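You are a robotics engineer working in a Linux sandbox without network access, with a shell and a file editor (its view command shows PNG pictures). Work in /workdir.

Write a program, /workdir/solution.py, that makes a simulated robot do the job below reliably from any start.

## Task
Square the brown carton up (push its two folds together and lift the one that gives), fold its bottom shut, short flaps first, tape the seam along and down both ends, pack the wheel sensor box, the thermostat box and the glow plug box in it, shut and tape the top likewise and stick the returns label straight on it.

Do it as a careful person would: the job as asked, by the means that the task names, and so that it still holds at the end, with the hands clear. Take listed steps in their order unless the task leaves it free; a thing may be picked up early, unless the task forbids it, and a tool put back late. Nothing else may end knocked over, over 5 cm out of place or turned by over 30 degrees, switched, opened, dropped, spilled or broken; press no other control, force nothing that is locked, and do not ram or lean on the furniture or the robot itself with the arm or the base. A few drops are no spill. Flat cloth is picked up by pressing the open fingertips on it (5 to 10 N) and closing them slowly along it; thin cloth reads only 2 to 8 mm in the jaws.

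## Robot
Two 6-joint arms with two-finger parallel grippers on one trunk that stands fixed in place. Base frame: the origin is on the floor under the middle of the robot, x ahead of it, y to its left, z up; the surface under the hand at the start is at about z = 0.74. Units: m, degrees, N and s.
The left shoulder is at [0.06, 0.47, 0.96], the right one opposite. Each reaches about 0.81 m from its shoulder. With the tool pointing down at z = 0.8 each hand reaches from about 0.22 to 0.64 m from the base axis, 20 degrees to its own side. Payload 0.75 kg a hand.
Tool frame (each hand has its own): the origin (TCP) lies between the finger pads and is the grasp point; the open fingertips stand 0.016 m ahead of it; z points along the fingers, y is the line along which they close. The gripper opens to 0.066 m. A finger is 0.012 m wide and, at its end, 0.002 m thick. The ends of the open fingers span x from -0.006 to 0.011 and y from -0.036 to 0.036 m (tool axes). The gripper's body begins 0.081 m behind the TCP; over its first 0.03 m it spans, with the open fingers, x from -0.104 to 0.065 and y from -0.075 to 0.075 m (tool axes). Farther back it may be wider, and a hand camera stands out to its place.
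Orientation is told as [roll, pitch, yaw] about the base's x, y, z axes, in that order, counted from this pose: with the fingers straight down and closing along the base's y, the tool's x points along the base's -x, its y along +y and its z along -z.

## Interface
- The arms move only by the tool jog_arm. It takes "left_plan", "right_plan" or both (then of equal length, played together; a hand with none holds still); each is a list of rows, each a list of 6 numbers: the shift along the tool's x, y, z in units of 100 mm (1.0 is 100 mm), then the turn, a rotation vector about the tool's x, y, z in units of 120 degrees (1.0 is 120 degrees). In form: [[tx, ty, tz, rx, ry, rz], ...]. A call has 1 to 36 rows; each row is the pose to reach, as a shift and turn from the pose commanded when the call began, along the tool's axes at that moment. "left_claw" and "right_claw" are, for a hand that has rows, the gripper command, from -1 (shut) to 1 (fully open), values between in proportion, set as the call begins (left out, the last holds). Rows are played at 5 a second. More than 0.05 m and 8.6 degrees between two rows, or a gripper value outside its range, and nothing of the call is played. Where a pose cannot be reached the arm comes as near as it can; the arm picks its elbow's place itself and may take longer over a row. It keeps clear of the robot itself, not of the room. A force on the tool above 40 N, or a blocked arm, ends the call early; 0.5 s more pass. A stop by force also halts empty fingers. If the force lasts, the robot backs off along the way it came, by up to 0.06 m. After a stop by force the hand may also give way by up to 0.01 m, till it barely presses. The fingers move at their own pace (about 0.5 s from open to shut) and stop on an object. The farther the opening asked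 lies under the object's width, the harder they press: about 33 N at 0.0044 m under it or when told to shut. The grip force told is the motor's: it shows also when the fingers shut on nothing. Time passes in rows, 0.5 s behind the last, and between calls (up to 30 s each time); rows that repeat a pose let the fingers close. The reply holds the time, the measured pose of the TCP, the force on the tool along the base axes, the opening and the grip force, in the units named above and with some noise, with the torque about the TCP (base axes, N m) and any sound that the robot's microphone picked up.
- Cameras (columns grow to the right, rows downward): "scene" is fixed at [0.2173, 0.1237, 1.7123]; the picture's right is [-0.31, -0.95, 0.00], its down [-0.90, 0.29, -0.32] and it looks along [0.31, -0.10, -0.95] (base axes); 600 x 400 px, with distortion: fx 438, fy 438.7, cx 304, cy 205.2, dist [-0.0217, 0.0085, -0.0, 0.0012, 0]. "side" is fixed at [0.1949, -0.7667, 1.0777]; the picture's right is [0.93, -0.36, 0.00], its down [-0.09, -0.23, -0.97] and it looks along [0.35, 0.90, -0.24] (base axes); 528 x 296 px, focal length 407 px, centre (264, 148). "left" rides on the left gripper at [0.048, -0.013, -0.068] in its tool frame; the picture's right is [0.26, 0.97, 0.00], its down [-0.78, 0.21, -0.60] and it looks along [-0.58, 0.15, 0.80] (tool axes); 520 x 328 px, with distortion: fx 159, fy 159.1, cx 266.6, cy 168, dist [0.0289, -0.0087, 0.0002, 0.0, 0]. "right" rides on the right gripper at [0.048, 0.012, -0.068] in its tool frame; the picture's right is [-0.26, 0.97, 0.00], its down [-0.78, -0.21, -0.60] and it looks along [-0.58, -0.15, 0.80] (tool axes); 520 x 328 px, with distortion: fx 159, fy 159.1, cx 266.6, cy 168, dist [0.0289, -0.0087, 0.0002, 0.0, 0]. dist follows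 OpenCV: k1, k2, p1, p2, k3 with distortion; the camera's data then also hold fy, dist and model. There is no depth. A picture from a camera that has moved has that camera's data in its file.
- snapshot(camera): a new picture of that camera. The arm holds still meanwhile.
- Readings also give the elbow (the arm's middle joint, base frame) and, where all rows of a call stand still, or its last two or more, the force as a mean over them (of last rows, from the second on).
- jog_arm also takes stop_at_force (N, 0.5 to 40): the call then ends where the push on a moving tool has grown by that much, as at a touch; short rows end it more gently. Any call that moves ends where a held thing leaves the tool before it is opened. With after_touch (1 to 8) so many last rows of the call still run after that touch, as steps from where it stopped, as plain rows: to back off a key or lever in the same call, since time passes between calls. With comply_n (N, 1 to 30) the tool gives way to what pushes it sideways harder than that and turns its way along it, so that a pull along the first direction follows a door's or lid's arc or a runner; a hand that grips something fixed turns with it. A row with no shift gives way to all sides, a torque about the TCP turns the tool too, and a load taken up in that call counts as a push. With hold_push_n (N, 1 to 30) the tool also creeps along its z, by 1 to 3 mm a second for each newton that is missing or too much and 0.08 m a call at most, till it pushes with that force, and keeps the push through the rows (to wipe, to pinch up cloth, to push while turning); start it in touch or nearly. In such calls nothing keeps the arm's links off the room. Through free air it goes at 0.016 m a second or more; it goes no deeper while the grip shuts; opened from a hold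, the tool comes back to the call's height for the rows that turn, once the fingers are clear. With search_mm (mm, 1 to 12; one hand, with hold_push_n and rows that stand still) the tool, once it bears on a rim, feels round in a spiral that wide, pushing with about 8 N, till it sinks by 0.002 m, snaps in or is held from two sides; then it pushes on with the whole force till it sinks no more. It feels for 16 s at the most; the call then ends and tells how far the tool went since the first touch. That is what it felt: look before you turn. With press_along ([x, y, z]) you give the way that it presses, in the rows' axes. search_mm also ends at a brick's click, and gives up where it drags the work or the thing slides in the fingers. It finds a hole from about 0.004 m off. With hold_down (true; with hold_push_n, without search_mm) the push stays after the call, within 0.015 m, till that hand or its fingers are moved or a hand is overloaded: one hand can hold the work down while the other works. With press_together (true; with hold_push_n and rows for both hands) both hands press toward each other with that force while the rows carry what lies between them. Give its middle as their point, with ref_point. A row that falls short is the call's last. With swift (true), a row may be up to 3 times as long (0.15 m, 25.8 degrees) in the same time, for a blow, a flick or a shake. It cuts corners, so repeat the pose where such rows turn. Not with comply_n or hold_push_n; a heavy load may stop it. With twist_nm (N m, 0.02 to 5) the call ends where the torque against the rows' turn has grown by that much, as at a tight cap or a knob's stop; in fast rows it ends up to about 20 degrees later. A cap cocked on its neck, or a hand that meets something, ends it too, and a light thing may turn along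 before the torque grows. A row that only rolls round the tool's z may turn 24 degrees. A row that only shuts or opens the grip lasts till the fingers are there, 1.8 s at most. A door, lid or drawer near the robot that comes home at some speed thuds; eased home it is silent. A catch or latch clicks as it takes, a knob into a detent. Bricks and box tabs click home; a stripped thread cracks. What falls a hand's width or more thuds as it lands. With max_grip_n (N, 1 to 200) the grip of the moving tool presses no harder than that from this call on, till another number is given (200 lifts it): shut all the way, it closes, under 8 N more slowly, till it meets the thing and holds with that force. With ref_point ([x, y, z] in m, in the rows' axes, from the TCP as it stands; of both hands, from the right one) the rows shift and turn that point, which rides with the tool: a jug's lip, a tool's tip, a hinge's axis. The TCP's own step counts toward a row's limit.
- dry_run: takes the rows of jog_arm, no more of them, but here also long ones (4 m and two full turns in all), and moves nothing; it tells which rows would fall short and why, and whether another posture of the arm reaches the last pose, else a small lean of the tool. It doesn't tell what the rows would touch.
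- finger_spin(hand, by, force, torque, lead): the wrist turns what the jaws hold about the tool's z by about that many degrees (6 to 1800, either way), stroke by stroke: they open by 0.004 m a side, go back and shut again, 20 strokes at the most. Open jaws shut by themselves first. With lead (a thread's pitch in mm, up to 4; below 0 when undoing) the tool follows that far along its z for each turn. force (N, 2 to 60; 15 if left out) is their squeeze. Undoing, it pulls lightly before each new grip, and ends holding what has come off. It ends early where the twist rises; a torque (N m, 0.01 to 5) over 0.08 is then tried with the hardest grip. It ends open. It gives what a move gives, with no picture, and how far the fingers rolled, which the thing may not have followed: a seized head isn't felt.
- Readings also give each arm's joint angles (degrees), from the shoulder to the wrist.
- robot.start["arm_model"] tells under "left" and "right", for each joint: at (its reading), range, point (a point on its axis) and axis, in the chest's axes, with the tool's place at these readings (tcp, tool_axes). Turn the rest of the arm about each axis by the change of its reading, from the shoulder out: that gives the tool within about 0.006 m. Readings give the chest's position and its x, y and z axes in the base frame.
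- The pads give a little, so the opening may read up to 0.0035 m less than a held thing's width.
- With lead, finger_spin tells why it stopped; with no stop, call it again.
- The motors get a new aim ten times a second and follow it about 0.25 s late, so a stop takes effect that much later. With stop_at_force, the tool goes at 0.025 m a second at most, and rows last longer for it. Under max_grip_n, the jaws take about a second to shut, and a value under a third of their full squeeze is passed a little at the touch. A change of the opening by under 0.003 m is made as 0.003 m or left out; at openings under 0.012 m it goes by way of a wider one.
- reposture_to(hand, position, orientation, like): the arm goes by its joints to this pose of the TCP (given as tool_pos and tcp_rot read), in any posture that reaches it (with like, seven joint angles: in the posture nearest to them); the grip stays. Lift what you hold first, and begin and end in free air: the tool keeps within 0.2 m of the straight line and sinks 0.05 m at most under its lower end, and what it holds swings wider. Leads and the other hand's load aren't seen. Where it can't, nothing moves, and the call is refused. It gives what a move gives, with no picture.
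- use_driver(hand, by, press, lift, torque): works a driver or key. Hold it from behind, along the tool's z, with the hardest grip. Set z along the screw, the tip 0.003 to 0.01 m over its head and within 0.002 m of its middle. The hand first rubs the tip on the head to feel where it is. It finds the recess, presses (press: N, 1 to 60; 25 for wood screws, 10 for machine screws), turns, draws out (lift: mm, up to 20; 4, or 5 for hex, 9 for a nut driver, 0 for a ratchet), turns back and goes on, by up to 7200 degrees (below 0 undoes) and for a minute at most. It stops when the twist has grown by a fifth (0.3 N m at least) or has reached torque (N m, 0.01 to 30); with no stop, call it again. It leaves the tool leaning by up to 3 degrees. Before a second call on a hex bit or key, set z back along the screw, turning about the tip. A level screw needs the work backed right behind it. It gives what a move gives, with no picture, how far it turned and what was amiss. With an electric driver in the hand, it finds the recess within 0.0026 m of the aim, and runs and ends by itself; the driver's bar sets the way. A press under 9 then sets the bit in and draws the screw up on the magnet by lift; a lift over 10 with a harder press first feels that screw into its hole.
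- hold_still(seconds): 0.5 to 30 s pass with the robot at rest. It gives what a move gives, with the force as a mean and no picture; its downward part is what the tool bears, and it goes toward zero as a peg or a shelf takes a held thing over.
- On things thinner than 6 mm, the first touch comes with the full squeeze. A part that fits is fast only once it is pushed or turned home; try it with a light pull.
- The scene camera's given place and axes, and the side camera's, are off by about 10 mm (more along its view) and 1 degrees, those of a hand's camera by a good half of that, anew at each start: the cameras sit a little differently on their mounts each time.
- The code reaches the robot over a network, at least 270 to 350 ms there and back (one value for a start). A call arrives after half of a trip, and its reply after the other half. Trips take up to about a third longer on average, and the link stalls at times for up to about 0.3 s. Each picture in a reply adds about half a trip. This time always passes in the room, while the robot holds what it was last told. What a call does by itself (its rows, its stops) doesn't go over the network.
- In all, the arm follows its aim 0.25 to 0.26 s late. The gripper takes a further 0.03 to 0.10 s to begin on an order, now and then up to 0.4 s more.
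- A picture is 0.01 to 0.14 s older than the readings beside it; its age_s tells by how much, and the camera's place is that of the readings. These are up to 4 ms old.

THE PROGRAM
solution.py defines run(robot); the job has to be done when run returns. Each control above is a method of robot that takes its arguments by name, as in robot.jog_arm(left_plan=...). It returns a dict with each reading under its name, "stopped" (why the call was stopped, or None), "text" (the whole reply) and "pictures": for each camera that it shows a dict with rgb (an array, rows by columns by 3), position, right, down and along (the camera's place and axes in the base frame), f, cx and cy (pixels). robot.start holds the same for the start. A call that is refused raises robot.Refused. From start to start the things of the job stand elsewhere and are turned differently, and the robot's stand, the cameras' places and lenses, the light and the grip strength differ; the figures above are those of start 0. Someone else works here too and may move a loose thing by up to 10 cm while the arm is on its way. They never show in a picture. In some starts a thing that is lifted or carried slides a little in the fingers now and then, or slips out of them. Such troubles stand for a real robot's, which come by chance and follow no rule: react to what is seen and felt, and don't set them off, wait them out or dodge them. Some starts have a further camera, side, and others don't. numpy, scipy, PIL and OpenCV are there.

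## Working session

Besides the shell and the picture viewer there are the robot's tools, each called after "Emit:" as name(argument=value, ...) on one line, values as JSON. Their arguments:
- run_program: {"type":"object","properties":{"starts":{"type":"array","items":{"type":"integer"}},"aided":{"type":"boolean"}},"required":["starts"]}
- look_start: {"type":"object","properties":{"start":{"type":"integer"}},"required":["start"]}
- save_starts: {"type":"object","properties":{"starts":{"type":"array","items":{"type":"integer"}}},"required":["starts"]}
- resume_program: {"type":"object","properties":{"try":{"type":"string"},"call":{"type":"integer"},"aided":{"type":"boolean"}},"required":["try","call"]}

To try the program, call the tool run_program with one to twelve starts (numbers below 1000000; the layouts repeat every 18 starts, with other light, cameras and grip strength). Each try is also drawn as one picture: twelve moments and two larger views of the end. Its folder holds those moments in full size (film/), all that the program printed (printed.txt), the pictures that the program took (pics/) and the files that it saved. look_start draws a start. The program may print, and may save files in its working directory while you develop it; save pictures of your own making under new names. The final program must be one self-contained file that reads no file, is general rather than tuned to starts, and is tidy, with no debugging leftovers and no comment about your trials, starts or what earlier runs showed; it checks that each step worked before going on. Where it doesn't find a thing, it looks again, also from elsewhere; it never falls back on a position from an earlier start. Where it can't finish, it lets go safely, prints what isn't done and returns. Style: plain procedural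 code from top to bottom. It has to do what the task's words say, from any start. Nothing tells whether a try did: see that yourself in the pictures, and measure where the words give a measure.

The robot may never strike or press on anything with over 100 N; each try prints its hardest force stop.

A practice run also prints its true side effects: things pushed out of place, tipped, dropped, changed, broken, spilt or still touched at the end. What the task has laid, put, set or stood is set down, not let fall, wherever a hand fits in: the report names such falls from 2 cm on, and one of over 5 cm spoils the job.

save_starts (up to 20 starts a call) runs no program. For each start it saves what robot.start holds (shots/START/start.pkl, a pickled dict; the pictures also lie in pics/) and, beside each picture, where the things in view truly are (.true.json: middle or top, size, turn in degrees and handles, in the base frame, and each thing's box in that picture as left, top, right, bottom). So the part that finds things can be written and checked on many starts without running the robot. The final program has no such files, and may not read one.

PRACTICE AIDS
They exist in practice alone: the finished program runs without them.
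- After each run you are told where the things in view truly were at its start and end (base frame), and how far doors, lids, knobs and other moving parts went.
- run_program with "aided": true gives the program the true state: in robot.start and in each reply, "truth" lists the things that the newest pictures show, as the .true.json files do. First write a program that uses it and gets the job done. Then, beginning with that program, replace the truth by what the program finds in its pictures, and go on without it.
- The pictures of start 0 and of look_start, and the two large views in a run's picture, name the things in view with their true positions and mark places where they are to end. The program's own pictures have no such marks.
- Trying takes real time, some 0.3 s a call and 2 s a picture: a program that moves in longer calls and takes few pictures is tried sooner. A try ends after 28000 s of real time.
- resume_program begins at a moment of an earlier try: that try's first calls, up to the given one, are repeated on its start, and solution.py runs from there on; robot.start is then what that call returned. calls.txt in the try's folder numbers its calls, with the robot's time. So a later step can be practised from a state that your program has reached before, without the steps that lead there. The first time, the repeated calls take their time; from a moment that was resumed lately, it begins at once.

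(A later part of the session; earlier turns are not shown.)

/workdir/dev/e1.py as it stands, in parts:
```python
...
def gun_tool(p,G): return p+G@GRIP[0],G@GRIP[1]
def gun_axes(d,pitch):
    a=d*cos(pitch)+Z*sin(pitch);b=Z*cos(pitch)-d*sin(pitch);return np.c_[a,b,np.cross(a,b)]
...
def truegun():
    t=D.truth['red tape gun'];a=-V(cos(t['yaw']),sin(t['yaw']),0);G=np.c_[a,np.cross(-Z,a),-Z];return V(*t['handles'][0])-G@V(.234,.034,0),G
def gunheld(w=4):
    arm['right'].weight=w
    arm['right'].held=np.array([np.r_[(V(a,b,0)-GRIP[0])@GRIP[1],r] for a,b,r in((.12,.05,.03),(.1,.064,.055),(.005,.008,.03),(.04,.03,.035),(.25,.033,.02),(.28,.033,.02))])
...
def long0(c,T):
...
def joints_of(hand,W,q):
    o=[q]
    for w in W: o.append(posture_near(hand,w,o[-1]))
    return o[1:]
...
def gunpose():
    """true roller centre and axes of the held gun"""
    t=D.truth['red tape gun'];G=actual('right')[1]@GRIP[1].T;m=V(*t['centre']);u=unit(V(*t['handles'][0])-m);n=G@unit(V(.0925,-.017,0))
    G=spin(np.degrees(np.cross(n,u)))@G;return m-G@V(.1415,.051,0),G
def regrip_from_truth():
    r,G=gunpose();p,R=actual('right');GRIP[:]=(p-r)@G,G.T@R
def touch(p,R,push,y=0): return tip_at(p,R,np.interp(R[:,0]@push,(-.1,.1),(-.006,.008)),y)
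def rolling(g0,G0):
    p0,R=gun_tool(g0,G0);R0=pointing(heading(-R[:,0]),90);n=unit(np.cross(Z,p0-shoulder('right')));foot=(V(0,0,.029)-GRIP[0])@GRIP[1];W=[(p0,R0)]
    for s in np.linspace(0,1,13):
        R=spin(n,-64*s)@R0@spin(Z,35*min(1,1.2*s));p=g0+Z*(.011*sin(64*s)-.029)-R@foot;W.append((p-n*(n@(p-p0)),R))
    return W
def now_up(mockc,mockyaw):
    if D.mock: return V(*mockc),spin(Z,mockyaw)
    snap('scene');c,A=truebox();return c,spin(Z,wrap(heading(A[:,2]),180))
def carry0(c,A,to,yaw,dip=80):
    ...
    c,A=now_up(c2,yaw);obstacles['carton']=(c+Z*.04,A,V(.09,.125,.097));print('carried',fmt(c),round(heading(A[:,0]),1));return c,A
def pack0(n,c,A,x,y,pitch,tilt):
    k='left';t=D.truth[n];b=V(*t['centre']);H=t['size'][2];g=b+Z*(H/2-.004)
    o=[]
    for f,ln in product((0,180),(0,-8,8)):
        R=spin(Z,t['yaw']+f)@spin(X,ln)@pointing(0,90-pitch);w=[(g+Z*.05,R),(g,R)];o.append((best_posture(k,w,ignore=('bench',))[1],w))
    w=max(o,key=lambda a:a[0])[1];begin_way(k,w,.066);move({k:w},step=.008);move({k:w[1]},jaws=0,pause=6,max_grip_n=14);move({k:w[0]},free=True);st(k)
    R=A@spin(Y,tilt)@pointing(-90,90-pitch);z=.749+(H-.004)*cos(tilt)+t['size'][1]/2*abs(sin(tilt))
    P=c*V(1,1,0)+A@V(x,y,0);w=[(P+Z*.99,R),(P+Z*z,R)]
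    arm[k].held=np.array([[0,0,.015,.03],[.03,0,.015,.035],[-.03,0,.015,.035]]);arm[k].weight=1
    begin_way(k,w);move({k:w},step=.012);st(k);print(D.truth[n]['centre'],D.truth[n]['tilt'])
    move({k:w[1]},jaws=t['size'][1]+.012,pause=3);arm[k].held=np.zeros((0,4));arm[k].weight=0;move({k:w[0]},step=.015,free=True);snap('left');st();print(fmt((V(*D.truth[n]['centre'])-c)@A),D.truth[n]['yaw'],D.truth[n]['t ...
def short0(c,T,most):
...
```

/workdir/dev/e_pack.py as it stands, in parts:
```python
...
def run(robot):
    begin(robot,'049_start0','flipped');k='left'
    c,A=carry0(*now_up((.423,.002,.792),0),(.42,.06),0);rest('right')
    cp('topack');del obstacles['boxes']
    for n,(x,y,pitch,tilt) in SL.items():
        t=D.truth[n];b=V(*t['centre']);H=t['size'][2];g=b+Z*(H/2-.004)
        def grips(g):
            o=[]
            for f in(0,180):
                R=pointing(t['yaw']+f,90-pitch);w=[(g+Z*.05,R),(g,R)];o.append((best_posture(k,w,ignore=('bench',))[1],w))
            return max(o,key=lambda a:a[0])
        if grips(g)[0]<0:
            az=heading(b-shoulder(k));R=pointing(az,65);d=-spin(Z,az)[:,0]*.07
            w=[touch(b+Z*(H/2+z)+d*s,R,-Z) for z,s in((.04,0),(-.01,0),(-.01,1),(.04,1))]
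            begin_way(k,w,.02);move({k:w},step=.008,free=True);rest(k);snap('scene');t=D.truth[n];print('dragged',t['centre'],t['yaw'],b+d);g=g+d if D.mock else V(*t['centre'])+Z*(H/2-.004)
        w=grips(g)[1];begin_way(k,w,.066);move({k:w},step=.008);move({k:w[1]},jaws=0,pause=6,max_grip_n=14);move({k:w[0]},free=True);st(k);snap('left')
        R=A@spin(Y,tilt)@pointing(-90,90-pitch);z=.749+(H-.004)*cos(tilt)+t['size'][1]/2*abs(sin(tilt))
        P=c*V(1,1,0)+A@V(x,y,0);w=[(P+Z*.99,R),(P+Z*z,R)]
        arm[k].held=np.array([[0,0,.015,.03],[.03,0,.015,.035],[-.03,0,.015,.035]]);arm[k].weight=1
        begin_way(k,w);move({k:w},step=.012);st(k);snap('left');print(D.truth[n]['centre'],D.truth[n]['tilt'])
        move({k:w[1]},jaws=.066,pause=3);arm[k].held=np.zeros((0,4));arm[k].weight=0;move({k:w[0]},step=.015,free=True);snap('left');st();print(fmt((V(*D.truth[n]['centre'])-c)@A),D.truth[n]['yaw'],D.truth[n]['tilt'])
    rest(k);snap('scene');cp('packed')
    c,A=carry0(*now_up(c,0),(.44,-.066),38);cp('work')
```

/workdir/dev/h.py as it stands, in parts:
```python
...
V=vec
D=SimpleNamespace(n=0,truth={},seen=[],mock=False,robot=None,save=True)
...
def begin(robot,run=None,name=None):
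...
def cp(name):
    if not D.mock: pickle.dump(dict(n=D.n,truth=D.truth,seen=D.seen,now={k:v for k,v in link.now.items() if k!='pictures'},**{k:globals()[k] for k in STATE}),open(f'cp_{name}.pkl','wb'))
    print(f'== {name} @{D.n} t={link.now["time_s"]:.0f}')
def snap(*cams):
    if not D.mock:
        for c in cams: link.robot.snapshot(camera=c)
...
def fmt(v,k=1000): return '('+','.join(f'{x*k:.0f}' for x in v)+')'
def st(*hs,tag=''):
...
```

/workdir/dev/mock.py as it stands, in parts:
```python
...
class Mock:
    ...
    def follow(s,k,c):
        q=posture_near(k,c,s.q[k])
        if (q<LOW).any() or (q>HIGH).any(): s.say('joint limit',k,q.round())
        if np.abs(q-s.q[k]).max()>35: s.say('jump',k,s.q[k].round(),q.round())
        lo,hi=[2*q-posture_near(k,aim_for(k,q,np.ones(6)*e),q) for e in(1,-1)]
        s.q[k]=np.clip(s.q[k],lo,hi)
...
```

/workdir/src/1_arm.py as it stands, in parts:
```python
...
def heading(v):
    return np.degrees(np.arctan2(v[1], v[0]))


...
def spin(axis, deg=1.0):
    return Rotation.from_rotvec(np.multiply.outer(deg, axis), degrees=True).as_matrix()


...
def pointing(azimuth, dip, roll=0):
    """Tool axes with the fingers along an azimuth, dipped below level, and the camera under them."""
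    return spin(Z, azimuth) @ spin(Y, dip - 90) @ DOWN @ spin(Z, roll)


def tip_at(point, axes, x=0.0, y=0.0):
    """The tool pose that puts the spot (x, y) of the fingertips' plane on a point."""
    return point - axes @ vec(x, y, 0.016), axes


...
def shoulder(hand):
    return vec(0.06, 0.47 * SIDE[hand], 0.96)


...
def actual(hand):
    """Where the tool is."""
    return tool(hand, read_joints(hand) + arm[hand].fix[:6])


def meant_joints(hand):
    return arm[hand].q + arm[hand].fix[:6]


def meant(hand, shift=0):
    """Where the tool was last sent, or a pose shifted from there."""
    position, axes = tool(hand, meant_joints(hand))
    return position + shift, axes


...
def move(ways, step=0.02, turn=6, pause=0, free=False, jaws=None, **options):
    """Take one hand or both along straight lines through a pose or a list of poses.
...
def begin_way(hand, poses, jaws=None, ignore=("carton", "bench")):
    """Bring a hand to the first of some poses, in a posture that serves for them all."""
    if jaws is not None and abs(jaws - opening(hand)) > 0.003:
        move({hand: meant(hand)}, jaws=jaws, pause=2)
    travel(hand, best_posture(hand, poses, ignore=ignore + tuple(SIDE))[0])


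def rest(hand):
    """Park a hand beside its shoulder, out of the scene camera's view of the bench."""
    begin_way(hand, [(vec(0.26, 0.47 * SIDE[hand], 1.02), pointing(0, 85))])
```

Emit:
run_program(starts=[1,4], aided=true)

```text
start 1: the program ran to its end; ended at 151 s after 38 calls; force stops 0; side effects: none; picture: runs/059_start1/film.png
truly, at the start (base frame, m): wheel sensor box middle [0.369, 0.326, 0.758], turned -115.0 degrees; brown carton inside top [0.435, 0.065, 0.828], turned -90.0 degrees; thermostat box middle [0.508, 0.246, 0.76], turned 143.0 degrees; glow plug box middle [0.58, 0.343, 0.754], turned -174.0 degrees; returns label middle [0.405, -0.33, 0.815], turned -90.0 degrees; brown carton back bottom flap middle [0.386, -0.105, 0.752], turned to 0.0 degrees (shut 90.0, open 0.0); brown carton front bottom flap middle [0.386, 0.065, 0.742], turned to 0.0 degrees (shut 90.0, open 0.0); brown carton back wall middle [0.48, -0.105, 0.752], turned to 178.0 degrees (shut 90.0, open 0.0); brown carton left bottom flap middle [0.39, 0.1, 0.749], turned to 0.0 degrees (shut 90.0, open 0.0); brown carton left wall middle [0.48, 0.1, 0.749], turned to 2.0 degrees (shut 90.0, open 0.0); label feeder middle [0.431, -0.33, 0.777], turned -90.0 degrees; brown carton back top flap middle [0.574, -0.105, 0.752], turned to 0.0 degrees (shut 90.0, open 0.0); brown carton right top flap middle [0.57, -0.14, 0.745], turned to -0.0 degrees (shut 90.0, open 0.0); brown carton left top flap middle [0.57, 0.1, 0.749], turned to 0.0 degrees (shut 90.0, open 0.0); brown carton front top flap middle [0.574, 0.065, 0.742], turned to 0.0 degrees (shut 90.0, open 0.0)
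truly, at the end (base frame, m): brown carton middle [0.307, -0.007, 0.876], turned -89.0 degrees; wheel sensor box middle [0.369, 0.326, 0.758], turned -115.0 degrees; brown carton inside top [0.393, -0.006, 0.921], turned -89.0 degrees; thermostat box middle [0.501, 0.288, 0.76], turned 163.0 degrees; glow plug box middle [0.58, 0.343, 0.754], turned -174.0 degrees; returns label middle [0.405, -0.33, 0.815], turned -90.0 degrees; brown carton right bottom flap middle [0.396, -0.086, 0.923], turned to 90.6 degrees (shut 90.0, open 0.0); brown carton left bottom flap middle [0.391, 0.071, 0.921], turned to 93.4 degrees (shut 90.0, open 0.0); brown carton right wall middle [0.396, -0.129, 0.876], turned to 88.7 degrees (shut 90.0, open 0.0); brown carton left wall middle [0.392, 0.114, 0.876], turned to 88.7 degrees (shut 90.0, open 0.0); brown carton back bottom flap middle [0.48, -0.008, 0.97], turned to 0.1 degrees (shut 90.0, open 0.0); brown carton front bottom flap middle [0.307, -0.007, 0.97], turned to -0.0 degrees (shut 90.0, open 0.0); brown carton back wall middle [0.48, -0.008, 0.876], turned to 91.3 degrees (shut 90.0, open 0.0); brown carton right top flap middle [0.395, -0.129, 0.787], turned to 0.0 degrees (shut 90.0, open 0.0); brown carton left top flap middle [0.392, 0.114, 0.787], turned to -0.0 degrees (shut 90.0, open 0.0); brown carton back top flap middle [0.481, -0.008, 0.783], turned to -0.2 degrees (shut 90.0, open 0.0)
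truly, parts that move: brown carton back bottom flap turns from 90 (shut) to 0 (open) degrees: 0 at the start, 0 to 0.1 on the way, 0.1 at the end; brown carton front bottom flap turns from 90 (shut) to 0 (open) degrees: 0 at the start, 0 to 0.2 on the way, -0 at the end; brown carton back wall turns from 90 (shut) to 0 (open) degrees: 178 at the start, 45 to 178 on the way, 91.3 at the end; brown carton left bottom flap turns from 90 (shut) to 0 (open) degrees: 0 at the start, -1.7 to 153.1 on the way, 93.4 at the end; brown carton left wall turns from 90 (shut) to 0 (open) degrees: 2 at the start, 2 to 135 on the way, 88.7 at the end; brown carton back top flap turns from 90 (shut) to 0 (open) degrees: 0 at the start, -0.6 to 1 on the way, -0.2 at the end; brown carton right top flap turns from 90 (shut) to 0 (open) degrees: -0 at the start, -0 to -0 on the way, 0 at the end; brown carton left top flap turns from 90 (shut) to 0 (open) degrees: 0 at the start, 0 to 0 on the way, -0 at the end
[12] l:e=(5,-8,15) F=(-5,12,19) o=0.0 C=(0)? y0 t0 w=2 b:0/?/0/0 t:0/0/0/0
[15] r:e=(0,-1,1) F=(-8,-11,5) o=0.0 C=(0)? y0 t0 w=135 b:-0/?/0/0 t:0/0/0/0
[17] C=(0)? y0 t0 w=94 b:-0/?/0/0 t:0/0/0/0
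[19] C=(0)? y0 t0 w=94 b:-0/2/0/0 t:?/0/0/0
[37] l:e=(-3,-7,6) F=(8,-11,2) o=0.0 r:e=(-3,10,13) F=(6,13,4) o=0.0 C=(306,-7,876) y-89 t90 w=89 b:153/149/0/0 t:0/0/?/-1
[38] C=(307,-7,876) y-89 t90 w=89 b:93/91/0/0 t:0/0/?/-0

start 4: the program crashed; ended at 124 s after 33 calls; force stops 1, the hardest at 45 N; side effects: returns carton left bottom is still touched; picture: runs/059_start4/film.png
truly, at the start (base frame, m): wheel sensor box middle [0.359, 0.312, 0.758], turned -43.0 degrees; brown carton inside top [0.435, 0.065, 0.828], turned -90.0 degrees; thermostat box middle [0.645, 0.322, 0.76], turned -175.0 degrees; glow plug box middle [0.538, 0.305, 0.754], turned 118.0 degrees; returns label middle [0.405, -0.33, 0.815], turned -90.0 degrees; brown carton back bottom flap middle [0.386, -0.105, 0.752], turned to 0.0 degrees (shut 90.0, open 0.0); brown carton right bottom flap middle [0.39, -0.14, 0.745], turned to -0.0 degrees (shut 90.0, open 0.0); brown carton front bottom flap middle [0.386, 0.065, 0.742], turned to 0.0 degrees (shut 90.0, open 0.0); brown carton left bottom flap middle [0.39, 0.1, 0.749], turned to 0.0 degrees (shut 90.0, open 0.0); brown carton back wall middle [0.48, -0.105, 0.752], turned to 178.0 degrees (shut 90.0, open 0.0); brown carton left wall middle [0.48, 0.1, 0.749], turned to 2.0 degrees (shut 90.0, open 0.0); brown carton back top flap middle [0.574, -0.105, 0.752], turned to 0.0 degrees (shut 90.0, open 0.0); label feeder middle [0.431, -0.33, 0.777], turned -90.0 degrees; brown carton front top flap middle [0.574, 0.065, 0.742], turned to 0.0 degrees (shut 90.0, open 0.0); brown carton left top flap middle [0.57, 0.1, 0.749], turned to 0.0 degrees (shut 90.0, open 0.0)
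truly, at the end (base frame, m): brown carton middle [0.392, 0.138, 0.84], turned -75.0 degrees; wheel sensor box middle [0.359, 0.321, 0.758], turned -39.0 degrees; brown carton inside top [0.43, 0.148, 0.929], turned -75.0 degrees; thermostat box middle [0.645, 0.322, 0.76], turned -175.0 degrees; glow plug box middle [0.556, 0.312, 0.754], turned 125.0 degrees; returns label middle [0.405, -0.33, 0.815], turned -90.0 degrees; brown carton left bottom flap middle [0.372, 0.255, 0.964], turned to 5.3 degrees (shut 90.0, open 0.0); brown carton back bottom flap middle [0.466, 0.16, 1.023], turned to -1.2 degrees (shut 90.0, open 0.0); brown carton left wall middle [0.425, 0.274, 0.895], turned to 90.6 degrees (shut 90.0, open 0.0); brown carton right bottom flap middle [0.434, 0.025, 0.964], turned to 1.3 degrees (shut 90.0, open 0.0); brown carton back wall middle [0.522, 0.175, 0.949], turned to 89.4 degrees (shut 90.0, open 0.0); brown carton front bottom flap middle [0.336, 0.122, 0.913], turned to 0.5 degrees (shut 90.0, open 0.0); brown carton right wall middle [0.489, 0.039, 0.895], turned to 90.6 degrees (shut 90.0, open 0.0); brown carton left top flap middle [0.48, 0.288, 0.825], turned to 1.3 degrees (shut 90.0, open 0.0); brown carton back top flap middle [0.579, 0.19, 0.876], turned to 0.1 degrees (shut 90.0, open 0.0); brown carton front top flap middle [0.453, 0.154, 0.771], turned to 7.3 degrees (shut 90.0, open 0.0)
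truly, parts that move: brown carton back bottom flap turns from 90 (shut) to 0 (open) degrees: 0 at the start, -1.5 to 2.5 on the way, -1.2 at the end; brown carton right bottom flap turns from 90 (shut) to 0 (open) degrees: -0 at the start, -0 to 1.7 on the way, 1.3 at the end; brown carton front bottom flap turns from 90 (shut) to 0 (open) degrees: 0 at the start, 0 to 0.7 on the way, 0.5 at the end; brown carton left bottom flap turns from 90 (shut) to 0 (open) degrees: 0 at the start, 0 to 6.9 on the way, 5.3 at the end; brown carton back wall turns from 90 (shut) to 0 (open) degrees: 178 at the start, 46.2 to 178 on the way, 89.4 at the end; brown carton left wall turns from 90 (shut) to 0 (open) degrees: 2 at the start, 2 to 133.8 on the way, 90.6 at the end; brown carton back top flap turns from 90 (shut) to 0 (open) degrees: 0 at the start, 0 to 0.1 on the way, 0.1 at the end; brown carton front top flap turns from 90 (shut) to 0 (open) degrees: 0 at the start, 0 to 7.4 on the way, 7.3 at the end
[12] l:e=(5,-6,14) F=(-5,9,17) o=0.0 C=(0)? y0 t0 w=2 b:0/0/0/0 t:0/?/0/0
[15] r:e=(1,-2,1) F=(-7,-8,3) o=0.0 C=(0)? y0 t0 w=134 b:0/2/0/0 t:0/?/0/0
[17] C=(0)? y0 t0 w=91 b:0/2/0/0 t:0/?/0/0
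[19] C=(0)? y0 t0 w=86 b:0/2/0/0 t:?/0/0/0
[33] ['stopped in row 16 (left hand): the force on the tool passed its limit at 45 N (the readings are from after the stop); the commanded pose is now the measured one']
Traceback (most recent call last):
  File "solution.py", line 8, in run
    short0(c,T,160)
    ~~~~~~^^^^^^^^^
  File "/workdir/dev/e1.py", line 142, in short0
    for k in SIDE: begin_way(k,two([fl(0,.025),fl(60),fl(most)])[k],0)
                   ~~~~~~~~~^^^^^^^^^^^^^^^^^^^^^^^^^^^^^^^^^^^^^^^^^^
  File "/workdir/src/1_arm.py", line 342, in begin_way
    travel(hand, best_posture(hand, poses, ignore=ignore + tuple(SIDE))[0])
    ~~~~~~^^^^^^^^^^^^^^^^^^^^^^^^^^^^^^^^^^^^^^^^^^^^^^^^^^^^^^^^^^^^^^^^^
  File "/workdir/src/1_arm.py", line 332, in travel
    follow({hand: np.vstack([between_postures(a, b, step) for a, b in zip(stops, stops[1:])])})
    ~~~~~~^^^^^^^^^^^^^^^^^^^^^^^^^^^^^^^^^^^^^^^^^^^^^^^^^^^^^^^^^^^^^^^^^^^^^^^^^^^^^^^^^^^^^
  File "/workdir/src/1_arm.py", line 221, in follow
    raise Trouble(reply["stopped"] or "a move fell short")
h.Trouble: stopped in row 16 (left hand): the force on the tool passed its limit at 45 N (the readings are from after the stop); the commanded pose is now the measured one
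```

```bash
cd /workdir; python3 - <<'E'
import cv2
a=cv2.imread('runs/059_start4/film.png')[:600];cv2.imwrite('v/a.png',a)
E
sed -n 20,34p runs/059_start4/calls.txt | cut -c1-150
```

```text
20 76.6 s jog_arm
21 85.1 s jog_arm
22 89.3 s jog_arm
23 91.8 s jog_arm
24 98.9 s jog_arm
25 101.0 s jog_arm
26 105.1 s jog_arm
27 110.9 s jog_arm
28 112.5 s jog_arm
29 114.3 s jog_arm
30 116.6 s jog_arm
31 117.0 s snapshot
32 119.6 s jog_arm
33 124.2 s jog_arm
```

View /workdir/v/a.png

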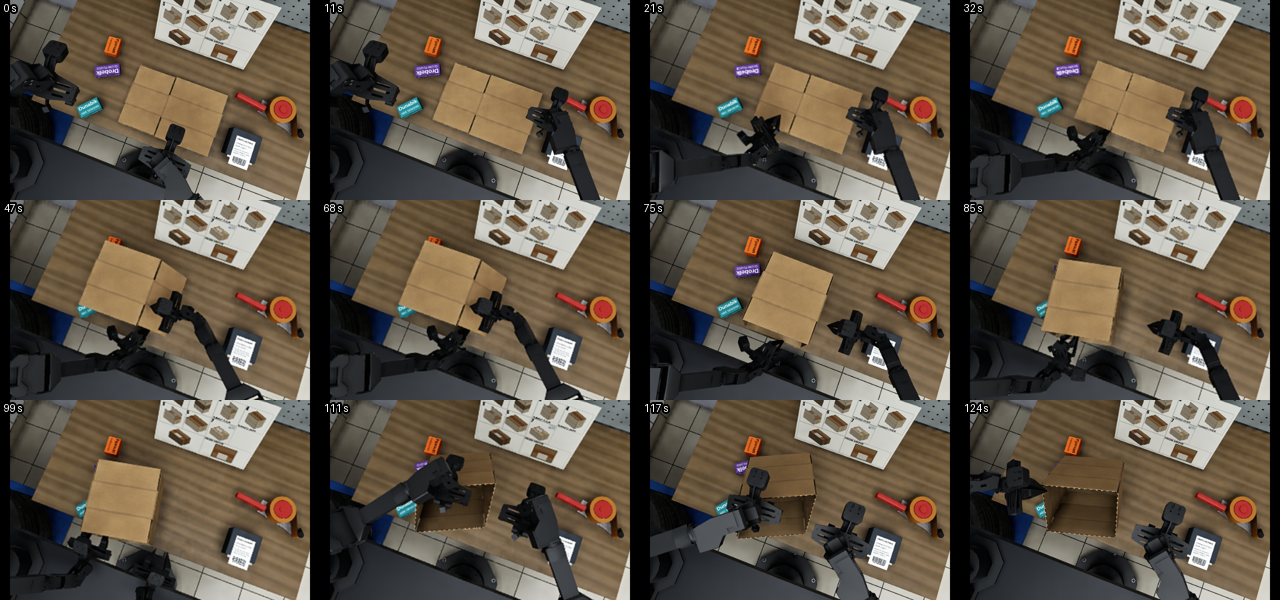

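```bash
cd /workdir; cat > solution.py <<'E'
import sys; sys.path.insert(0,'/workdir/dev')
from e1 import *
def run(robot):
    begin(robot,'050_start0','topack');k='left';del obstacles['boxes']
    c,A=V(.419,.062,.792),np.eye(3)
    move({k:meant(k,Z*.03)},free=True)
    def where():
        snap('left');st()
        for n in('wheel sensor box','glow plug box','thermostat box'): t=D.truth[n];print('  ',n[:5],fmt(V(*t['centre'])-c),t['yaw'],t['tilt'],n in D.seen)
    pack0('wheel sensor box',c,A,-.028,0,8,17)
    n='glow plug box'
    for i in range(2):
        b=V(*D.truth[n]['centre']);az=heading(b-shoulder(k));R=pointing(az,60);d=-spin(Z,az)[:,0]*.07
        w=[touch(b+Z*(.014+z)+d*s,R,-Z) for z,s in((.05,0),(-.012,0),(-.012,1),(.04,1))]
        begin_way(k,w,.02);snap('left');print(D.truth[n]['centre'])
    move({k:w},step=.008,free=True);snap('left');t=D.truth[n];print('dragged',t['centre'],t['yaw'],b+d)
    if D.mock: t['centre']=b+d
    pack0(n,c,A,.028,0,8,-17)
    cp('two')
    P=lambda z:tip_at(c*V(1,1,0)+Z*z,A@pointing(-90,82))
    move({k:P(.97)},jaws=0);move({k:P(.765)},step=.012);st(k)
    move({k:P(.765)},jaws=.058,pause=4);st(k);move({k:P(.97)},jaws=.045,free=True);where()
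    pack0('thermostat box',c,A,.003,0,8,0);where()
    c,A=carry0(*now_up(c,0),(.44,-.066),38);cp('work')
    T=A@spin(Z,-90)
    short0(c,T,160)
    move({k:meant(k,T@V(-s*.05,0,.07)) for k,s in SIDE.items()},free=True);where();cp('short')
E
python3 dev/mock.py
```

```text
[0.373, 0.264, 0.758] 0
(-46,202,-34) -176.0 0
[0.623, 0.288, 0.754]
[0.623, 0.288, 0.754]
dragged [0.623, 0.288, 0.754] 59.0 [0.5564 0.3095 0.754 ]
[0.5564 0.3095 0.754 ] 0
(137,248,-38) 59.0 0
== two @188 t=71
   wheel (-46,202,-34) -176.0 0 True
   glow  (137,248,-38) 59.0 0 True
   therm (92,280,-32) -53.0 0 True
[0.511, 0.342, 0.76] 0
(92,280,-32) -53.0 0
   wheel (-46,202,-34) -176.0 0 True
   glow  (137,248,-38) 59.0 0 True
   therm (92,280,-32) -53.0 0 True
carried (440,-66,792) 38.0
== work @210 t=129
   wheel (-67,330,-34) -176.0 0 True
   glow  (116,376,-38) 59.0 0 True
   therm (71,408,-32) -53.0 0 True
== short @218 t=163
```

Emit:
resume_program(try="050_start0", call=165, aided=true)

```text
start 0: the program crashed; ended at 508 s after 4 calls; force stops 1, the hardest at 44 N; side effects: none; picture: runs/060_start0/film.png
truly, at the start (base frame, m): brown carton middle [0.48, 0.065, 0.742], turned -90.0 degrees; wheel sensor box middle [0.374, 0.247, 0.758], turned -176.0 degrees; brown carton inside top [0.435, 0.065, 0.828], turned -90.0 degrees; thermostat box middle [0.511, 0.342, 0.76], turned -53.0 degrees; glow plug box middle [0.623, 0.282, 0.754], turned 59.0 degrees; returns label middle [0.405, -0.33, 0.815], turned -90.0 degrees; brown carton back bottom flap middle [0.386, -0.105, 0.752], turned to 0.0 degrees (shut 90.0, open 0.0); brown carton right bottom flap middle [0.39, -0.14, 0.745], turned to -0.0 degrees (shut 90.0, open 0.0); brown carton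 front bottom flap middle [0.386, 0.065, 0.742], turned to 0.0 degrees (shut 90.0, open 0.0); brown carton back wall middle [0.48, -0.105, 0.752], turned to 178.0 degrees (shut 90.0, open 0.0); brown carton left bottom flap middle [0.39, 0.1, 0.749], turned to 0.0 degrees (shut 90.0, open 0.0); brown carton left wall middle [0.48, 0.1, 0.749], turned to 2.0 degrees (shut 90.0, open 0.0); brown carton back top flap middle [0.574, -0.105, 0.752], turned to 0.0 degrees (shut 90.0, open 0.0); brown carton right top flap middle [0.57, -0.14, 0.745], turned to -0.0 degrees (shut 90.0, open 0.0); brown carton front top flap middle [0.574, 0.065, 0.742], turned to 0.0 degrees (shut 90.0, open 0.0); brown carton left top flap middle [0.57, 0.1, 0.749], turned to 0.0 degrees (shut 90.0, open 0.0)
truly, at the end (base frame, m): brown carton middle [0.478, 0.058, 0.792], turned -92.0 degrees; wheel sensor box middle [0.373, 0.264, 0.758], turned -176.0 degrees; brown carton inside top [0.391, 0.06, 0.748], turned -92.0 degrees; thermostat box middle [0.511, 0.342, 0.76], turned -53.0 degrees; glow plug box middle [0.623, 0.288, 0.754], turned 59.0 degrees; returns label middle [0.405, -0.33, 0.815], turned -90.0 degrees; brown carton left top flap middle [0.395, 0.182, 0.882], turned to -1.4 degrees (shut 90.0, open 0.0); brown carton left wall middle [0.395, 0.181, 0.792], turned to 89.3 degrees (shut 90.0, open 0.0); brown carton left bottom flap middle [0.394, 0.138, 0.746], turned to 91.1 degrees (shut 90.0, open 0.0); brown carton back top flap middle [0.305, 0.061, 0.886], turned to 1.1 degrees (shut 90.0, open 0.0); brown carton front top flap middle [0.477, 0.058, 0.886], turned to 1.3 degrees (shut 90.0, open 0.0); brown carton back wall middle [0.305, 0.061, 0.792], turned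 to 90.7 degrees (shut 90.0, open 0.0); brown carton back bottom flap middle [0.348, 0.06, 0.742], turned to 90.3 degrees (shut 90.0, open 0.0); brown carton front bottom flap middle [0.435, 0.059, 0.742], turned to 90.3 degrees (shut 90.0, open 0.0); brown carton right bottom flap middle [0.389, -0.019, 0.747], turned to 91.4 degrees (shut 90.0, open 0.0); brown carton right top flap middle [0.388, -0.062, 0.882], turned to 0.7 degrees (shut 90.0, open 0.0)
truly, parts that move: brown carton back bottom flap turns from 90 (shut) to 0 (open) degrees: 0 at the start, 0 to 90.4 on the way, 90.3 at the end; brown carton right bottom flap turns from 90 (shut) to 0 (open) degrees: -0 at the start, -0 to 92 on the way, 91.4 at the end; brown carton front bottom flap turns from 90 (shut) to 0 (open) degrees: 0 at the start, 0 to 90.3 on the way, 90.3 at the end; brown carton back wall turns from 90 (shut) to 0 (open) degrees: 178 at the start, 90.7 to 178 on the way, 90.7 at the end; brown carton left bottom flap turns from 90 (shut) to 0 (open) degrees: 0 at the start, 0 to 91.4 on the way, 91.1 at the end; brown carton left wall turns from 90 (shut) to 0 (open) degrees: 2 at the start, 2 to 89.3 on the way, 89.3 at the end; brown carton back top flap turns from 90 (shut) to 0 (open) degrees: 0 at the start, 0 to 1.1 on the way, 1.1 at the end; brown carton right top flap turns from 90 (shut) to 0 (open) degrees: -0 at the start, -0 to 1.4 on the way, 0.7 at the end
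[169] ['stopped in row 3 (left hand): the force on the tool passed its limit at 44 N (the readings are from after the stop); the commanded pose is now the measured one']
Traceback (most recent call last):
  File "solution.py", line 10, in run
    pack0('wheel sensor box',c,A,-.028,0,8,17)
    ~~~~~^^^^^^^^^^^^^^^^^^^^^^^^^^^^^^^^^^^^^
  File "/workdir/dev/e1.py", line 129, in pack0
    w=max(o,key=lambda a:a[0])[1];begin_way(k,w,.066);move({k:w},step=.008);move({k:w[1]},jaws=0,pause=6,max_grip_n=14);move({k:w[0]},free=True);st(k)
                                                      ~~~~^^^^^^^^^^^^^^^^^
  File "/workdir/src/1_arm.py", line 244, in move
    follow({hand: path[1:] + path[-1:] * pause for hand, path in paths.items()}, **options)
    ~~~~~~^^^^^^^^^^^^^^^^^^^^^^^^^^^^^^^^^^^^^^^^^^^^^^^^^^^^^^^^^^^^^^^^^^^^^^^^^^^^^^^^^
  File "/workdir/src/1_arm.py", line 221, in follow
    raise Trouble(reply["stopped"] or "a move fell short")
h.Trouble: stopped in row 3 (left hand): the force on the tool passed its limit at 44 N (the readings are from after the stop); the commanded pose is now the measured one
```

```bash
cd /workdir && python3 - <<'E'
s=open('dev/e1.py').read()
s=s.replace("product((0,180),(0,-8,8))","product((0,180),(0,))").replace("w=max(o,key=lambda a:a[0])[1];begin_way","print('room',[round(a[0],3) for a in o]);w=max(o,key=lambda a:a[0])[1];begin_way")
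s=s.replace("w=[(P+Z*.99,R),(P+Z*z,R)]","w=[(P+A@V(0,.05,.985),R),(P+Z*.9,R),(P+Z*z,R)]").replace("move({k:w[1]},jaws=t['size'][1]+.012","move({k:w[2]},jaws=t['size'][1]+.010").replace("move({k:w[0]},step=.015,free=True)","move({k:w[1::-1]},step=.015,free=True)")
s=s.replace("def pack0(n,c,A,x,y,pitch,tilt):","def pack0(n,c,A,x,y,pitch,tilt,up=0):").replace("z=.749+(H","z=.749+up+(H")
open('dev/e1.py','w').write(s)
s=open('solution.py').read()
s=s.replace("'050_start0','topack'","'049_start0','flipped'").replace("    c,A=V(.419,.062,.792),np.eye(3)\n","    c,A=carry0(*now_up((.423,.002,.792),0),(.435,-.05),37);rest('right');cp('topack')\n")
s=s.replace(",0,8,",",0,20,").replace(".003,0,20,0)",".003,0,20,0,.006)")
s=s.replace("    c,A=carry0(*now_up(c,0),(.44,-.066),38);cp('work')","    c,A=now_up(c,37);cp('work')")
s=s.replace("P=lambda z:tip_at(c*V(1,1,0)+Z*z,A@pointing(-90,82))","P=lambda z:tip_at(c*V(1,1,0)+A@V(0,.04*(z>.9),z),A@pointing(-90,70))")
s=s.replace("move({k:P(.765)},step=.012)","move({k:[P(.88),P(.765)]},step=.012)").replace("move({k:P(.97)},jaws=.045","move({k:[P(.88),P(.97)]},jaws=.045")
open('solution.py','w').write(s)
E
python3 dev/mock.py | grep -v True
```

```text
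carried (435,-50,792) 37.0
== topack @163 t=21
room [np.float64(0.014), np.float64(0.012)]
[0.373, 0.264, 0.758] 0
(139,288,-34) -176.0 0
[0.623, 0.288, 0.754]
[0.623, 0.288, 0.754]
dragged [0.623, 0.288, 0.754] 59.0 [0.5564 0.3095 0.754 ]
room [np.float64(0.016), np.float64(0.011)]
MOCK [18] bench left -0.02
[0.5564 0.3095 0.754 ] 0
MOCK [18] bench left -0.02
(313,214,-38) 59.0 0
== two @187 t=95
room [np.float64(0.021), np.float64(0.015)]
[0.511, 0.342, 0.76] 0
(297,267,-32) -53.0 0
== work @200 t=132
== short @208 t=167
```

Emit:
resume_program(try="049_start0", call=153, aided=true)

```text
start 0: the program ran to its end; ended at 665 s after 67 calls; force stops 0; side effects: none; picture: runs/061_start0/film.png
truly, at the start (base frame, m): brown carton middle [0.48, 0.065, 0.742], turned -90.0 degrees; wheel sensor box middle [0.374, 0.247, 0.758], turned -176.0 degrees; brown carton inside top [0.435, 0.065, 0.828], turned -90.0 degrees; thermostat box middle [0.511, 0.342, 0.76], turned -53.0 degrees; glow plug box middle [0.623, 0.282, 0.754], turned 59.0 degrees; returns label middle [0.405, -0.33, 0.815], turned -90.0 degrees; brown carton back bottom flap middle [0.386, -0.105, 0.752], turned to 0.0 degrees (shut 90.0, open 0.0); brown carton right bottom flap middle [0.39, -0.14, 0.745], turned to -0.0 degrees (shut 90.0, open 0.0); brown carton front bottom flap middle [0.386, 0.065, 0.742], turned to 0.0 degrees (shut 90.0, open 0.0); brown carton back wall middle [0.48, -0.105, 0.752], turned to 178.0 degrees (shut 90.0, open 0.0); brown carton left bottom flap middle [0.39, 0.1, 0.749], turned to 0.0 degrees (shut 90.0, open 0.0); brown carton left wall middle [0.48, 0.1, 0.749], turned to 2.0 degrees (shut 90.0, open 0.0); brown carton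 back top flap middle [0.574, -0.105, 0.752], turned to 0.0 degrees (shut 90.0, open 0.0); brown carton right top flap middle [0.57, -0.14, 0.745], turned to -0.0 degrees (shut 90.0, open 0.0); brown carton front top flap middle [0.574, 0.065, 0.742], turned to 0.0 degrees (shut 90.0, open 0.0); brown carton left top flap middle [0.57, 0.1, 0.749], turned to 0.0 degrees (shut 90.0, open 0.0)
truly, at the end (base frame, m): brown carton middle [0.5, 0.007, 0.792], turned -51.0 degrees; wheel sensor box middle [0.39, -0.088, 0.765], turned -51.0 degrees; brown carton inside top [0.433, -0.048, 0.748], turned -51.0 degrees; thermostat box middle [0.447, -0.049, 0.781], turned -141.0 degrees; glow plug box middle [0.485, -0.014, 0.761], turned -51.0 degrees; returns label middle [0.405, -0.33, 0.815], turned -90.0 degrees; brown carton left top flap middle [0.384, 0.013, 0.842], turned to 86.6 degrees (shut 90.0, open 0.0); brown carton right top flap middle [0.482, -0.11, 0.839], turned to 89.6 degrees (shut 90.0, open 0.0); brown carton left wall middle [0.357, 0.047, 0.792], turned to 89.3 degrees (shut 90.0, open 0.0); brown carton front top flap middle [0.5, 0.007, 0.886], turned to 0.2 degrees (shut 90.0, open 0.0); brown carton right wall middle [0.509, -0.144, 0.792], turned to 89.3 degrees (shut 90.0, open 0.0); brown carton back top flap middle [0.367, -0.103, 0.886], turned to 1.1 degrees (shut 90.0, open 0.0); brown carton left bottom flap middle [0.384, 0.013, 0.746], turned to 89.9 degrees (shut 90.0, open 0.0); brown carton right bottom flap middle [0.482, -0.11, 0.746], turned to 89.9 degrees (shut 90.0, open 0.0); brown carton back wall middle [0.366, -0.103, 0.792], turned to 90.7 degrees (shut 90.0, open 0.0); brown carton back bottom flap middle [0.4,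 -0.076, 0.742], turned to 90.2 degrees (shut 90.0, open 0.0)
truly, parts that move: brown carton back bottom flap turns from 90 (shut) to 0 (open) degrees: 0 at the start, 0 to 90.4 on the way, 90.2 at the end; brown carton right bottom flap turns from 90 (shut) to 0 (open) degrees: -0 at the start, -0 to 92 on the way, 89.9 at the end; brown carton front bottom flap turns from 90 (shut) to 0 (open) degrees: 0 at the start, 0 to 90.3 on the way, 90.2 at the end; brown carton back wall turns from 90 (shut) to 0 (open) degrees: 178 at the start, 90.7 to 178 on the way, 90.7 at the end; brown carton left bottom flap turns from 90 (shut) to 0 (open) degrees: 0 at the start, 0 to 91.4 on the way, 89.9 at the end; brown carton left wall turns from 90 (shut) to 0 (open) degrees: 2 at the start, 2 to 89.3 on the way, 89.3 at the end; brown carton back top flap turns from 90 (shut) to 0 (open) degrees: 0 at the start, 0 to 1.1 on the way, 1.1 at the end; brown carton right top flap turns from 90 (shut) to 0 (open) degrees: -0 at the start, -0.6 to 147.1 on the way, 89.6 at the end
[161] l:e=(1,0,-1) F=(1,-1,2) o=2.6 r:e=(1,-1,0) F=(1,0,2) o=2.9 C=(505,4,796) y-53 t90 w=89 b:91/92/?/90 t:1/1/1/1
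carried (436,-49,792) 37.7
== topack @165 t=496
room [np.float64(0.014), np.float64(0.012)]
[172] l:e=(0,0,0) F=(-0,0,-5) o=51.0 C=(504,5,792) y-53 t90 w=89 b:91/92/90/90 t:-0/?/1/1
[174] l:e=(1,-1,-2) F=(2,-2,1) o=51.0 C=(504,5,792) y-53 t90 w=89 b:91/92/90/90 t:?/1/1/1
[0.412, -0.068, 0.776] 16
[177] C=(504,5,792) y-53 t90 w=89 b:90/?/90/90 t:-0/1/1/1
(-33,-0,-26) -51.0 0
[0.623, 0.288, 0.754]
[0.623, 0.288, 0.754]
dragged [0.565, 0.307, 0.754] 59.0 [0.5564 0.3095 0.754 ]
room [np.float64(0.015), np.float64(0.009)]
[189] l:e=(0,0,0) F=(-1,0,-6) o=45.5 C=(504,5,792) y-53 t90 w=89 b:90/90/90/90 t:-0/1/1/1
[191] l:e=(2,3,3) F=(-2,3,5) o=45.2 C=(504,4,792) y-53 t90 w=89 b:90/90/90/90 t:?/1/0/1
[0.467, -0.028, 0.768] 17
[194] C=(504,4,792) y-53 t90 w=89 b:90/?/90/90 t:-0/1/-1/1
(40,-4,-31) -53.0 0
== two @194 t=580
[196] l:e=(1,2,0) F=(0,-1,2) o=0.0 C=(504,4,792) y-53 t90 w=89 b:90/90/90/90 t:-0/?/-1/1
[197] l:e=(1,2,-2) F=(-2,2,3) o=54.5 C=(502,6,792) y-52 t90 w=89 b:90/90/90/90 t:-0/?/-1/1
[199] C=(502,6,792) y-52 t90 w=89 b:90/?/90/90 t:-0/1/-1/1
   wheel (-47,-38,-27) -52.0 0 True
   glow  (50,34,-31) -52.0 0 True
   therm (85,375,-15) 140.0 90 True
room [np.float64(0.007), np.float64(0.019)]
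[204] l:e=(0,0,0) F=(-1,1,-6) o=53.9 C=(502,6,792) y-52 t90 w=89 b:90/?/90/90 t:-0/1/-1/1
[206] l:e=(4,-1,10) F=(-2,2,8) o=53.9 C=(500,5,792) y-52 t90 w=89 b:90/90/90/90 t:?/1/1/1
[0.445, -0.05, 0.781] 90
[209] C=(500,5,792) y-52 t90 w=89 b:90/?/90/90 t:-0/1/0/1
(6,-6,-11) -142.0 90
[210] C=(500,5,792) y-52 t90 w=89 b:90/?/90/90 t:-0/1/0/1
   wheel (-48,-40,-27) -52.0 0 True
   glow  (49,34,-31) -52.0 0 True
   therm (9,-1,-11) -142.0 90 True
== work @211 t=620
[217] l:e=(6,-6,12) F=(7,-8,1) o=0.0 r:e=(-3,11,4) F=(-15,-5,5) o=0.0 C=(500,7,792) y-51 t90 w=89 b:90/90/90/90 t:142/147/0/?
[218] C=(500,7,792) y-51 t90 w=89 b:90/90/90/? t:87/90/0/1
[220] C=(500,7,792) y-51 t90 w=89 b:90/90/90/? t:87/90/0/1
   wheel (-42,-39,-27) -51.0 0 True
   glow  (53,35,-31) -51.0 0 True
   therm (15,0,-11) -141.0 90 True
== short @220 t=664
```

```bash
cd /workdir && cp solution.py dev/e_pack.py
cat >> dev/e1.py <<'E'
def takegun1():
    g0,G0=truegun();W=rolling(g0,G0);up=(W[0][0]+Z*.05,W[0][1])
    begin_way('right',[up,W[0]],.045,('gun',));obstacles.pop('gun');move({'right':W[0]},step=.008)
    move({'right':W[0]},jaws=0,pause=6,max_grip_n=200);gunheld(3)
    follow({'right':joints_of('right',W,meant_joints('right'))});gunheld(5)
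    move({'right':meant('right',Z*.1)},free=True);st('right')
def tape1(c,T):
    d=-T[:,0];r=.012;L=.1235
    def at(s,z,n,p,F,off=0):
        N=Z*cos(n)+d*sin(n);q=c+Z*z+d*s+N*(r+off);g,R=gun_tool(q,gun_axes(d,p))
        return g-N*F*V(.0014,.0014,.001),spin(np.cross(q-g,N*F),-5)@R
    def go(*w,step=.006,cams=()):
        move({'right':[at(*x) for x in w]},step=step,turn=3);snap(*cams)
        if not D.mock and 'red tape gun' in D.seen:
            p,G=gunpose();p=p-c;print(D.n,'aim',fmt(w[-1][:2]),w[-1][2:5],'true',fmt([p@d,p[2],p@T[:,1]]),round(np.degrees(np.arctan2(G[2,0],G[:,0]@d))),'e',fmt((actual('right')[0]-meant('right')[0])@np.c_[d,Z]))
    begin_way('right',[at(-L,.03,-90,95,0,.03),at(-L,-.06,-90,95,0,.015)]);snap('scene')
    if not D.mock: regrip_from_truth()
    go((-L,-.06,-90,95,0,.015));cp('wall')
    go((-L,-.06,-90,95,5),(-L,-.004,-90,95,5))
    go((-L+.008,0,-45,90,5),(-L+.012,0,0,85,15))
    go((-.03,0,0,80,15))
    hold=lambda z:tip_at(c+T@V(-.06,.07,z),T@pointing(-62,48),.006)
    move({'left':meant('left',Z*.03)},free=True);move({'left':hold(.02)},jaws=0);move({'left':hold(-.012)},step=.005)
    go((L,0,0,78,15))
    go((L,0,45,75,0),(L,0,80,60,0,.004),(L,-.015,90,30,0,.004));go((L,-.015,90,30,6));go((L,-.06,90,30,6),cams=('scene',))
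    go(*[(L,-.06,90,p,3) for p in(40,50,60)])
    go((L,-.06,90,50,0,.04),(L,.05,90,50,0,.04),(-L-.1,.05,90,80,0,0),cams=('side',),step=.02)
    move({'left':meant('left',Z*.03)},free=True)
E
cat > solution.py <<'E'
import sys; sys.path.insert(0,'/workdir/dev')
from e1 import *
def run(robot):
    begin(robot,'061_start0','short')
    c,T=V(.433,-.0485,.792),spin(Z,-51.3)
    move({k:meant(k,Z*.02) for k in SIDE},free=True)
    long0(c,T);obstacles['carton']=(c,T,V(.125,.09,.053));cp('held')
    takegun1()
    c,A=now_up(c,38.7);T=A@spin(Z,-90)
    tape1(c+Z*.053,T);rest('left');snap('scene');st();cp('taped')
E
python3 dev/mock.py
```

```text
== held @228 t=23
MOCK [8] gun right -0.001
MOCK [8] bench right -0.026
== wall @236 t=47
MOCK [10] other arm right -0.001
MOCK [10] other arm right -0.005
MOCK [10] other arm right -0.003
== taped @250 t=100
```

Emit:
resume_program(try="061_start0", call=220, aided=true)

```text
start 0: the program ran to its end; ended at 771 s after 35 calls; force stops 0; side effects: returns gun is still touched; picture: runs/062_start0/film.png
truly, at the start (base frame, m): brown carton middle [0.48, 0.065, 0.742], turned -90.0 degrees; wheel sensor box middle [0.374, 0.247, 0.758], turned -176.0 degrees; brown carton inside top [0.435, 0.065, 0.828], turned -90.0 degrees; thermostat box middle [0.511, 0.342, 0.76], turned -53.0 degrees; glow plug box middle [0.623, 0.282, 0.754], turned 59.0 degrees; returns label middle [0.405, -0.33, 0.815], turned -90.0 degrees; brown carton back bottom flap middle [0.386, -0.105, 0.752], turned to 0.0 degrees (shut 90.0, open 0.0); brown carton right bottom flap middle [0.39, -0.14, 0.745], turned to -0.0 degrees (shut 90.0, open 0.0); brown carton front bottom flap middle [0.386, 0.065, 0.742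], turned to 0.0 degrees (shut 90.0, open 0.0); brown carton back wall middle [0.48, -0.105, 0.752], turned to 178.0 degrees (shut 90.0, open 0.0); brown carton left bottom flap middle [0.39, 0.1, 0.749], turned to 0.0 degrees (shut 90.0, open 0.0); brown carton left wall middle [0.48, 0.1, 0.749], turned to 2.0 degrees (shut 90.0, open 0.0); brown carton back top flap middle [0.574, -0.105, 0.752], turned to 0.0 degrees (shut 90.0, open 0.0); brown carton right top flap middle [0.57, -0.14, 0.745], turned to -0.0 degrees (shut 90.0, open 0.0); brown carton front top flap middle [0.574, 0.065, 0.742], turned to 0.0 degrees (shut 90.0, open 0.0); brown carton left top flap middle [0.57, 0.1, 0.749], turned to 0.0 degrees (shut 90.0, open 0.0)
truly, at the end (base frame, m): brown carton middle [0.491, 0.0, 0.792], turned -49.0 degrees; wheel sensor box middle [0.385, -0.1, 0.765], turned -49.0 degrees; thermostat box middle [0.439, -0.058, 0.781], turned -143.0 degrees; glow plug box middle [0.477, -0.022, 0.761], turned -49.0 degrees; returns label middle [0.405, -0.33, 0.815], turned -90.0 degrees; red tape gun middle [0.575, -0.238, 1.037], turned -54.0 degrees; brown carton right top flap middle [0.477, -0.117, 0.839], turned to 90.0 degrees (shut 90.0, open 0.0); brown carton right wall middle [0.505, -0.15, 0.792], turned to 89.5 degrees (shut 90.0, open 0.0); brown carton back top flap middle [0.393, -0.086, 0.843], turned to 90.2 degrees (shut 90.0, open 0.0); brown carton front top flap middle [0.458, -0.028, 0.843], turned to 90.2 degrees (shut 90.0, open 0.0); label feeder middle [0.431, -0.33, 0.777], turned -90.0 degrees; brown carton right bottom flap middle [0.477, -0.117, 0.745], turned to 89.7 degrees (shut 90.0, open 0.0); brown carton back wall middle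 [0.36, -0.114, 0.792], turned to 90.5 degrees (shut 90.0, open 0.0); brown carton left top flap middle [0.374, 0.003, 0.839], turned to 90.0 degrees (shut 90.0, open 0.0); carton leaflet middle [0.849, -0.04, 0.873], turned -90.0 degrees; brown carton left wall middle [0.346, 0.035, 0.792], turned to 89.5 degrees (shut 90.0, open 0.0)
truly, parts that move: brown carton back bottom flap turns from 90 (shut) to 0 (open) degrees: 0 at the start, 0 to 90.4 on the way, 90 at the end; brown carton right bottom flap turns from 90 (shut) to 0 (open) degrees: -0 at the start, -0 to 92 on the way, 89.7 at the end; brown carton front bottom flap turns from 90 (shut) to 0 (open) degrees: 0 at the start, 0 to 90.3 on the way, 90 at the end; brown carton back wall turns from 90 (shut) to 0 (open) degrees: 178 at the start, 90.5 to 178 on the way, 90.5 at the end; brown carton left bottom flap turns from 90 (shut) to 0 (open) degrees: 0 at the start, 0 to 91.4 on the way, 89.7 at the end; brown carton left wall turns from 90 (shut) to 0 (open) degrees: 2 at the start, 2 to 89.5 on the way, 89.5 at the end; brown carton back top flap turns from 90 (shut) to 0 (open) degrees: 0 at the start, 0 to 90.3 on the way, 90.2 at the end; brown carton right top flap turns from 90 (shut) to 0 (open) degrees: -0 at the start, -0.6 to 147.4 on the way, 90 at the end
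[224] l:e=(6,2,3) F=(2,2,6) o=0.0 r:e=(3,4,13) F=(3,3,9) o=0.0 C=(500,8,792) y-52 t90 w=89 b:90/90/90/90 t:90/90/85/77
[226] l:e=(14,12,3) F=(9,4,-1) o=58.9 r:e=(0,3,8) F=(-3,-4,8) o=0.0 C=(494,10,792) y-50 t90 w=89 b:90/90/90/90 t:90/90/86/82
[227] l:e=(13,6,11) F=(0,10,15) o=58.9 r:e=(1,1,4) F=(-0,-3,5) o=0.0 C=(492,5,792) y-49 t90 w=89 b:90/90/90/90 t:90/90/90/87
[228] l:e=(10,2,12) F=(2,6,13) o=59.7 C=(490,1,792) y-49 t90 w=89 b:90/90/90/90 t:90/90/90/88
== held @228 t=689
[234] r:e=(0,0,0) F=(2,1,-11) o=21.7 C=(490,1,792) y-49 t90 w=89 b:90/?/90/90 t:90/90/90/88
238 aim (-124,-60) (-90, 95, 0) true (-152,-63,-3) 95 e (0,-4)
== wall @238 t=715
[239] ['heard: rip, snap, rip']
239 aim (-124,-4) (-90, 95, 5) true (-135,-8,-2) 95 e (-7,-4)
[240] ['heard: rip']
240 aim (-112,0) (0, 85, 15) true (-134,-7,-1) 81 e (-7,-4)
[241] ['heard: rip, rip']
241 aim (-30,0) (0, 80, 15) true (-124,11,3) 57 e (-15,1)
[245] ['heard: rip, rip, rip, rip']
245 aim (124,0) (0, 78, 15) true (71,11,4) 65 e (-3,8)
[246] ['heard: rip']
246 aim (124,-15) (90, 30, 0) true (135,-14,-5) 31 e (-1,-1)
[247] ['heard: rip']
247 aim (124,-15) (90, 30, 6) true (134,-15,-9) 31 e (9,-0)
[248] ['heard: rip, snap, rip']
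249 aim (124,-60) (90, 30, 6) true (135,-58,-10) 32 e (7,2)
[250] ['heard: snap']
250 aim (124,-60) (90, 60, 3) true (144,-56,-9) 62 e (11,5)
252 aim (-224,50) (90, 80, 0) true (-201,46,-6) 83 e (-0,-3)
[255] C=(491,0,792) y-49 t90 w=90 b:?/90/?/90 t:90/90/90/90
== taped @255 t=771
```

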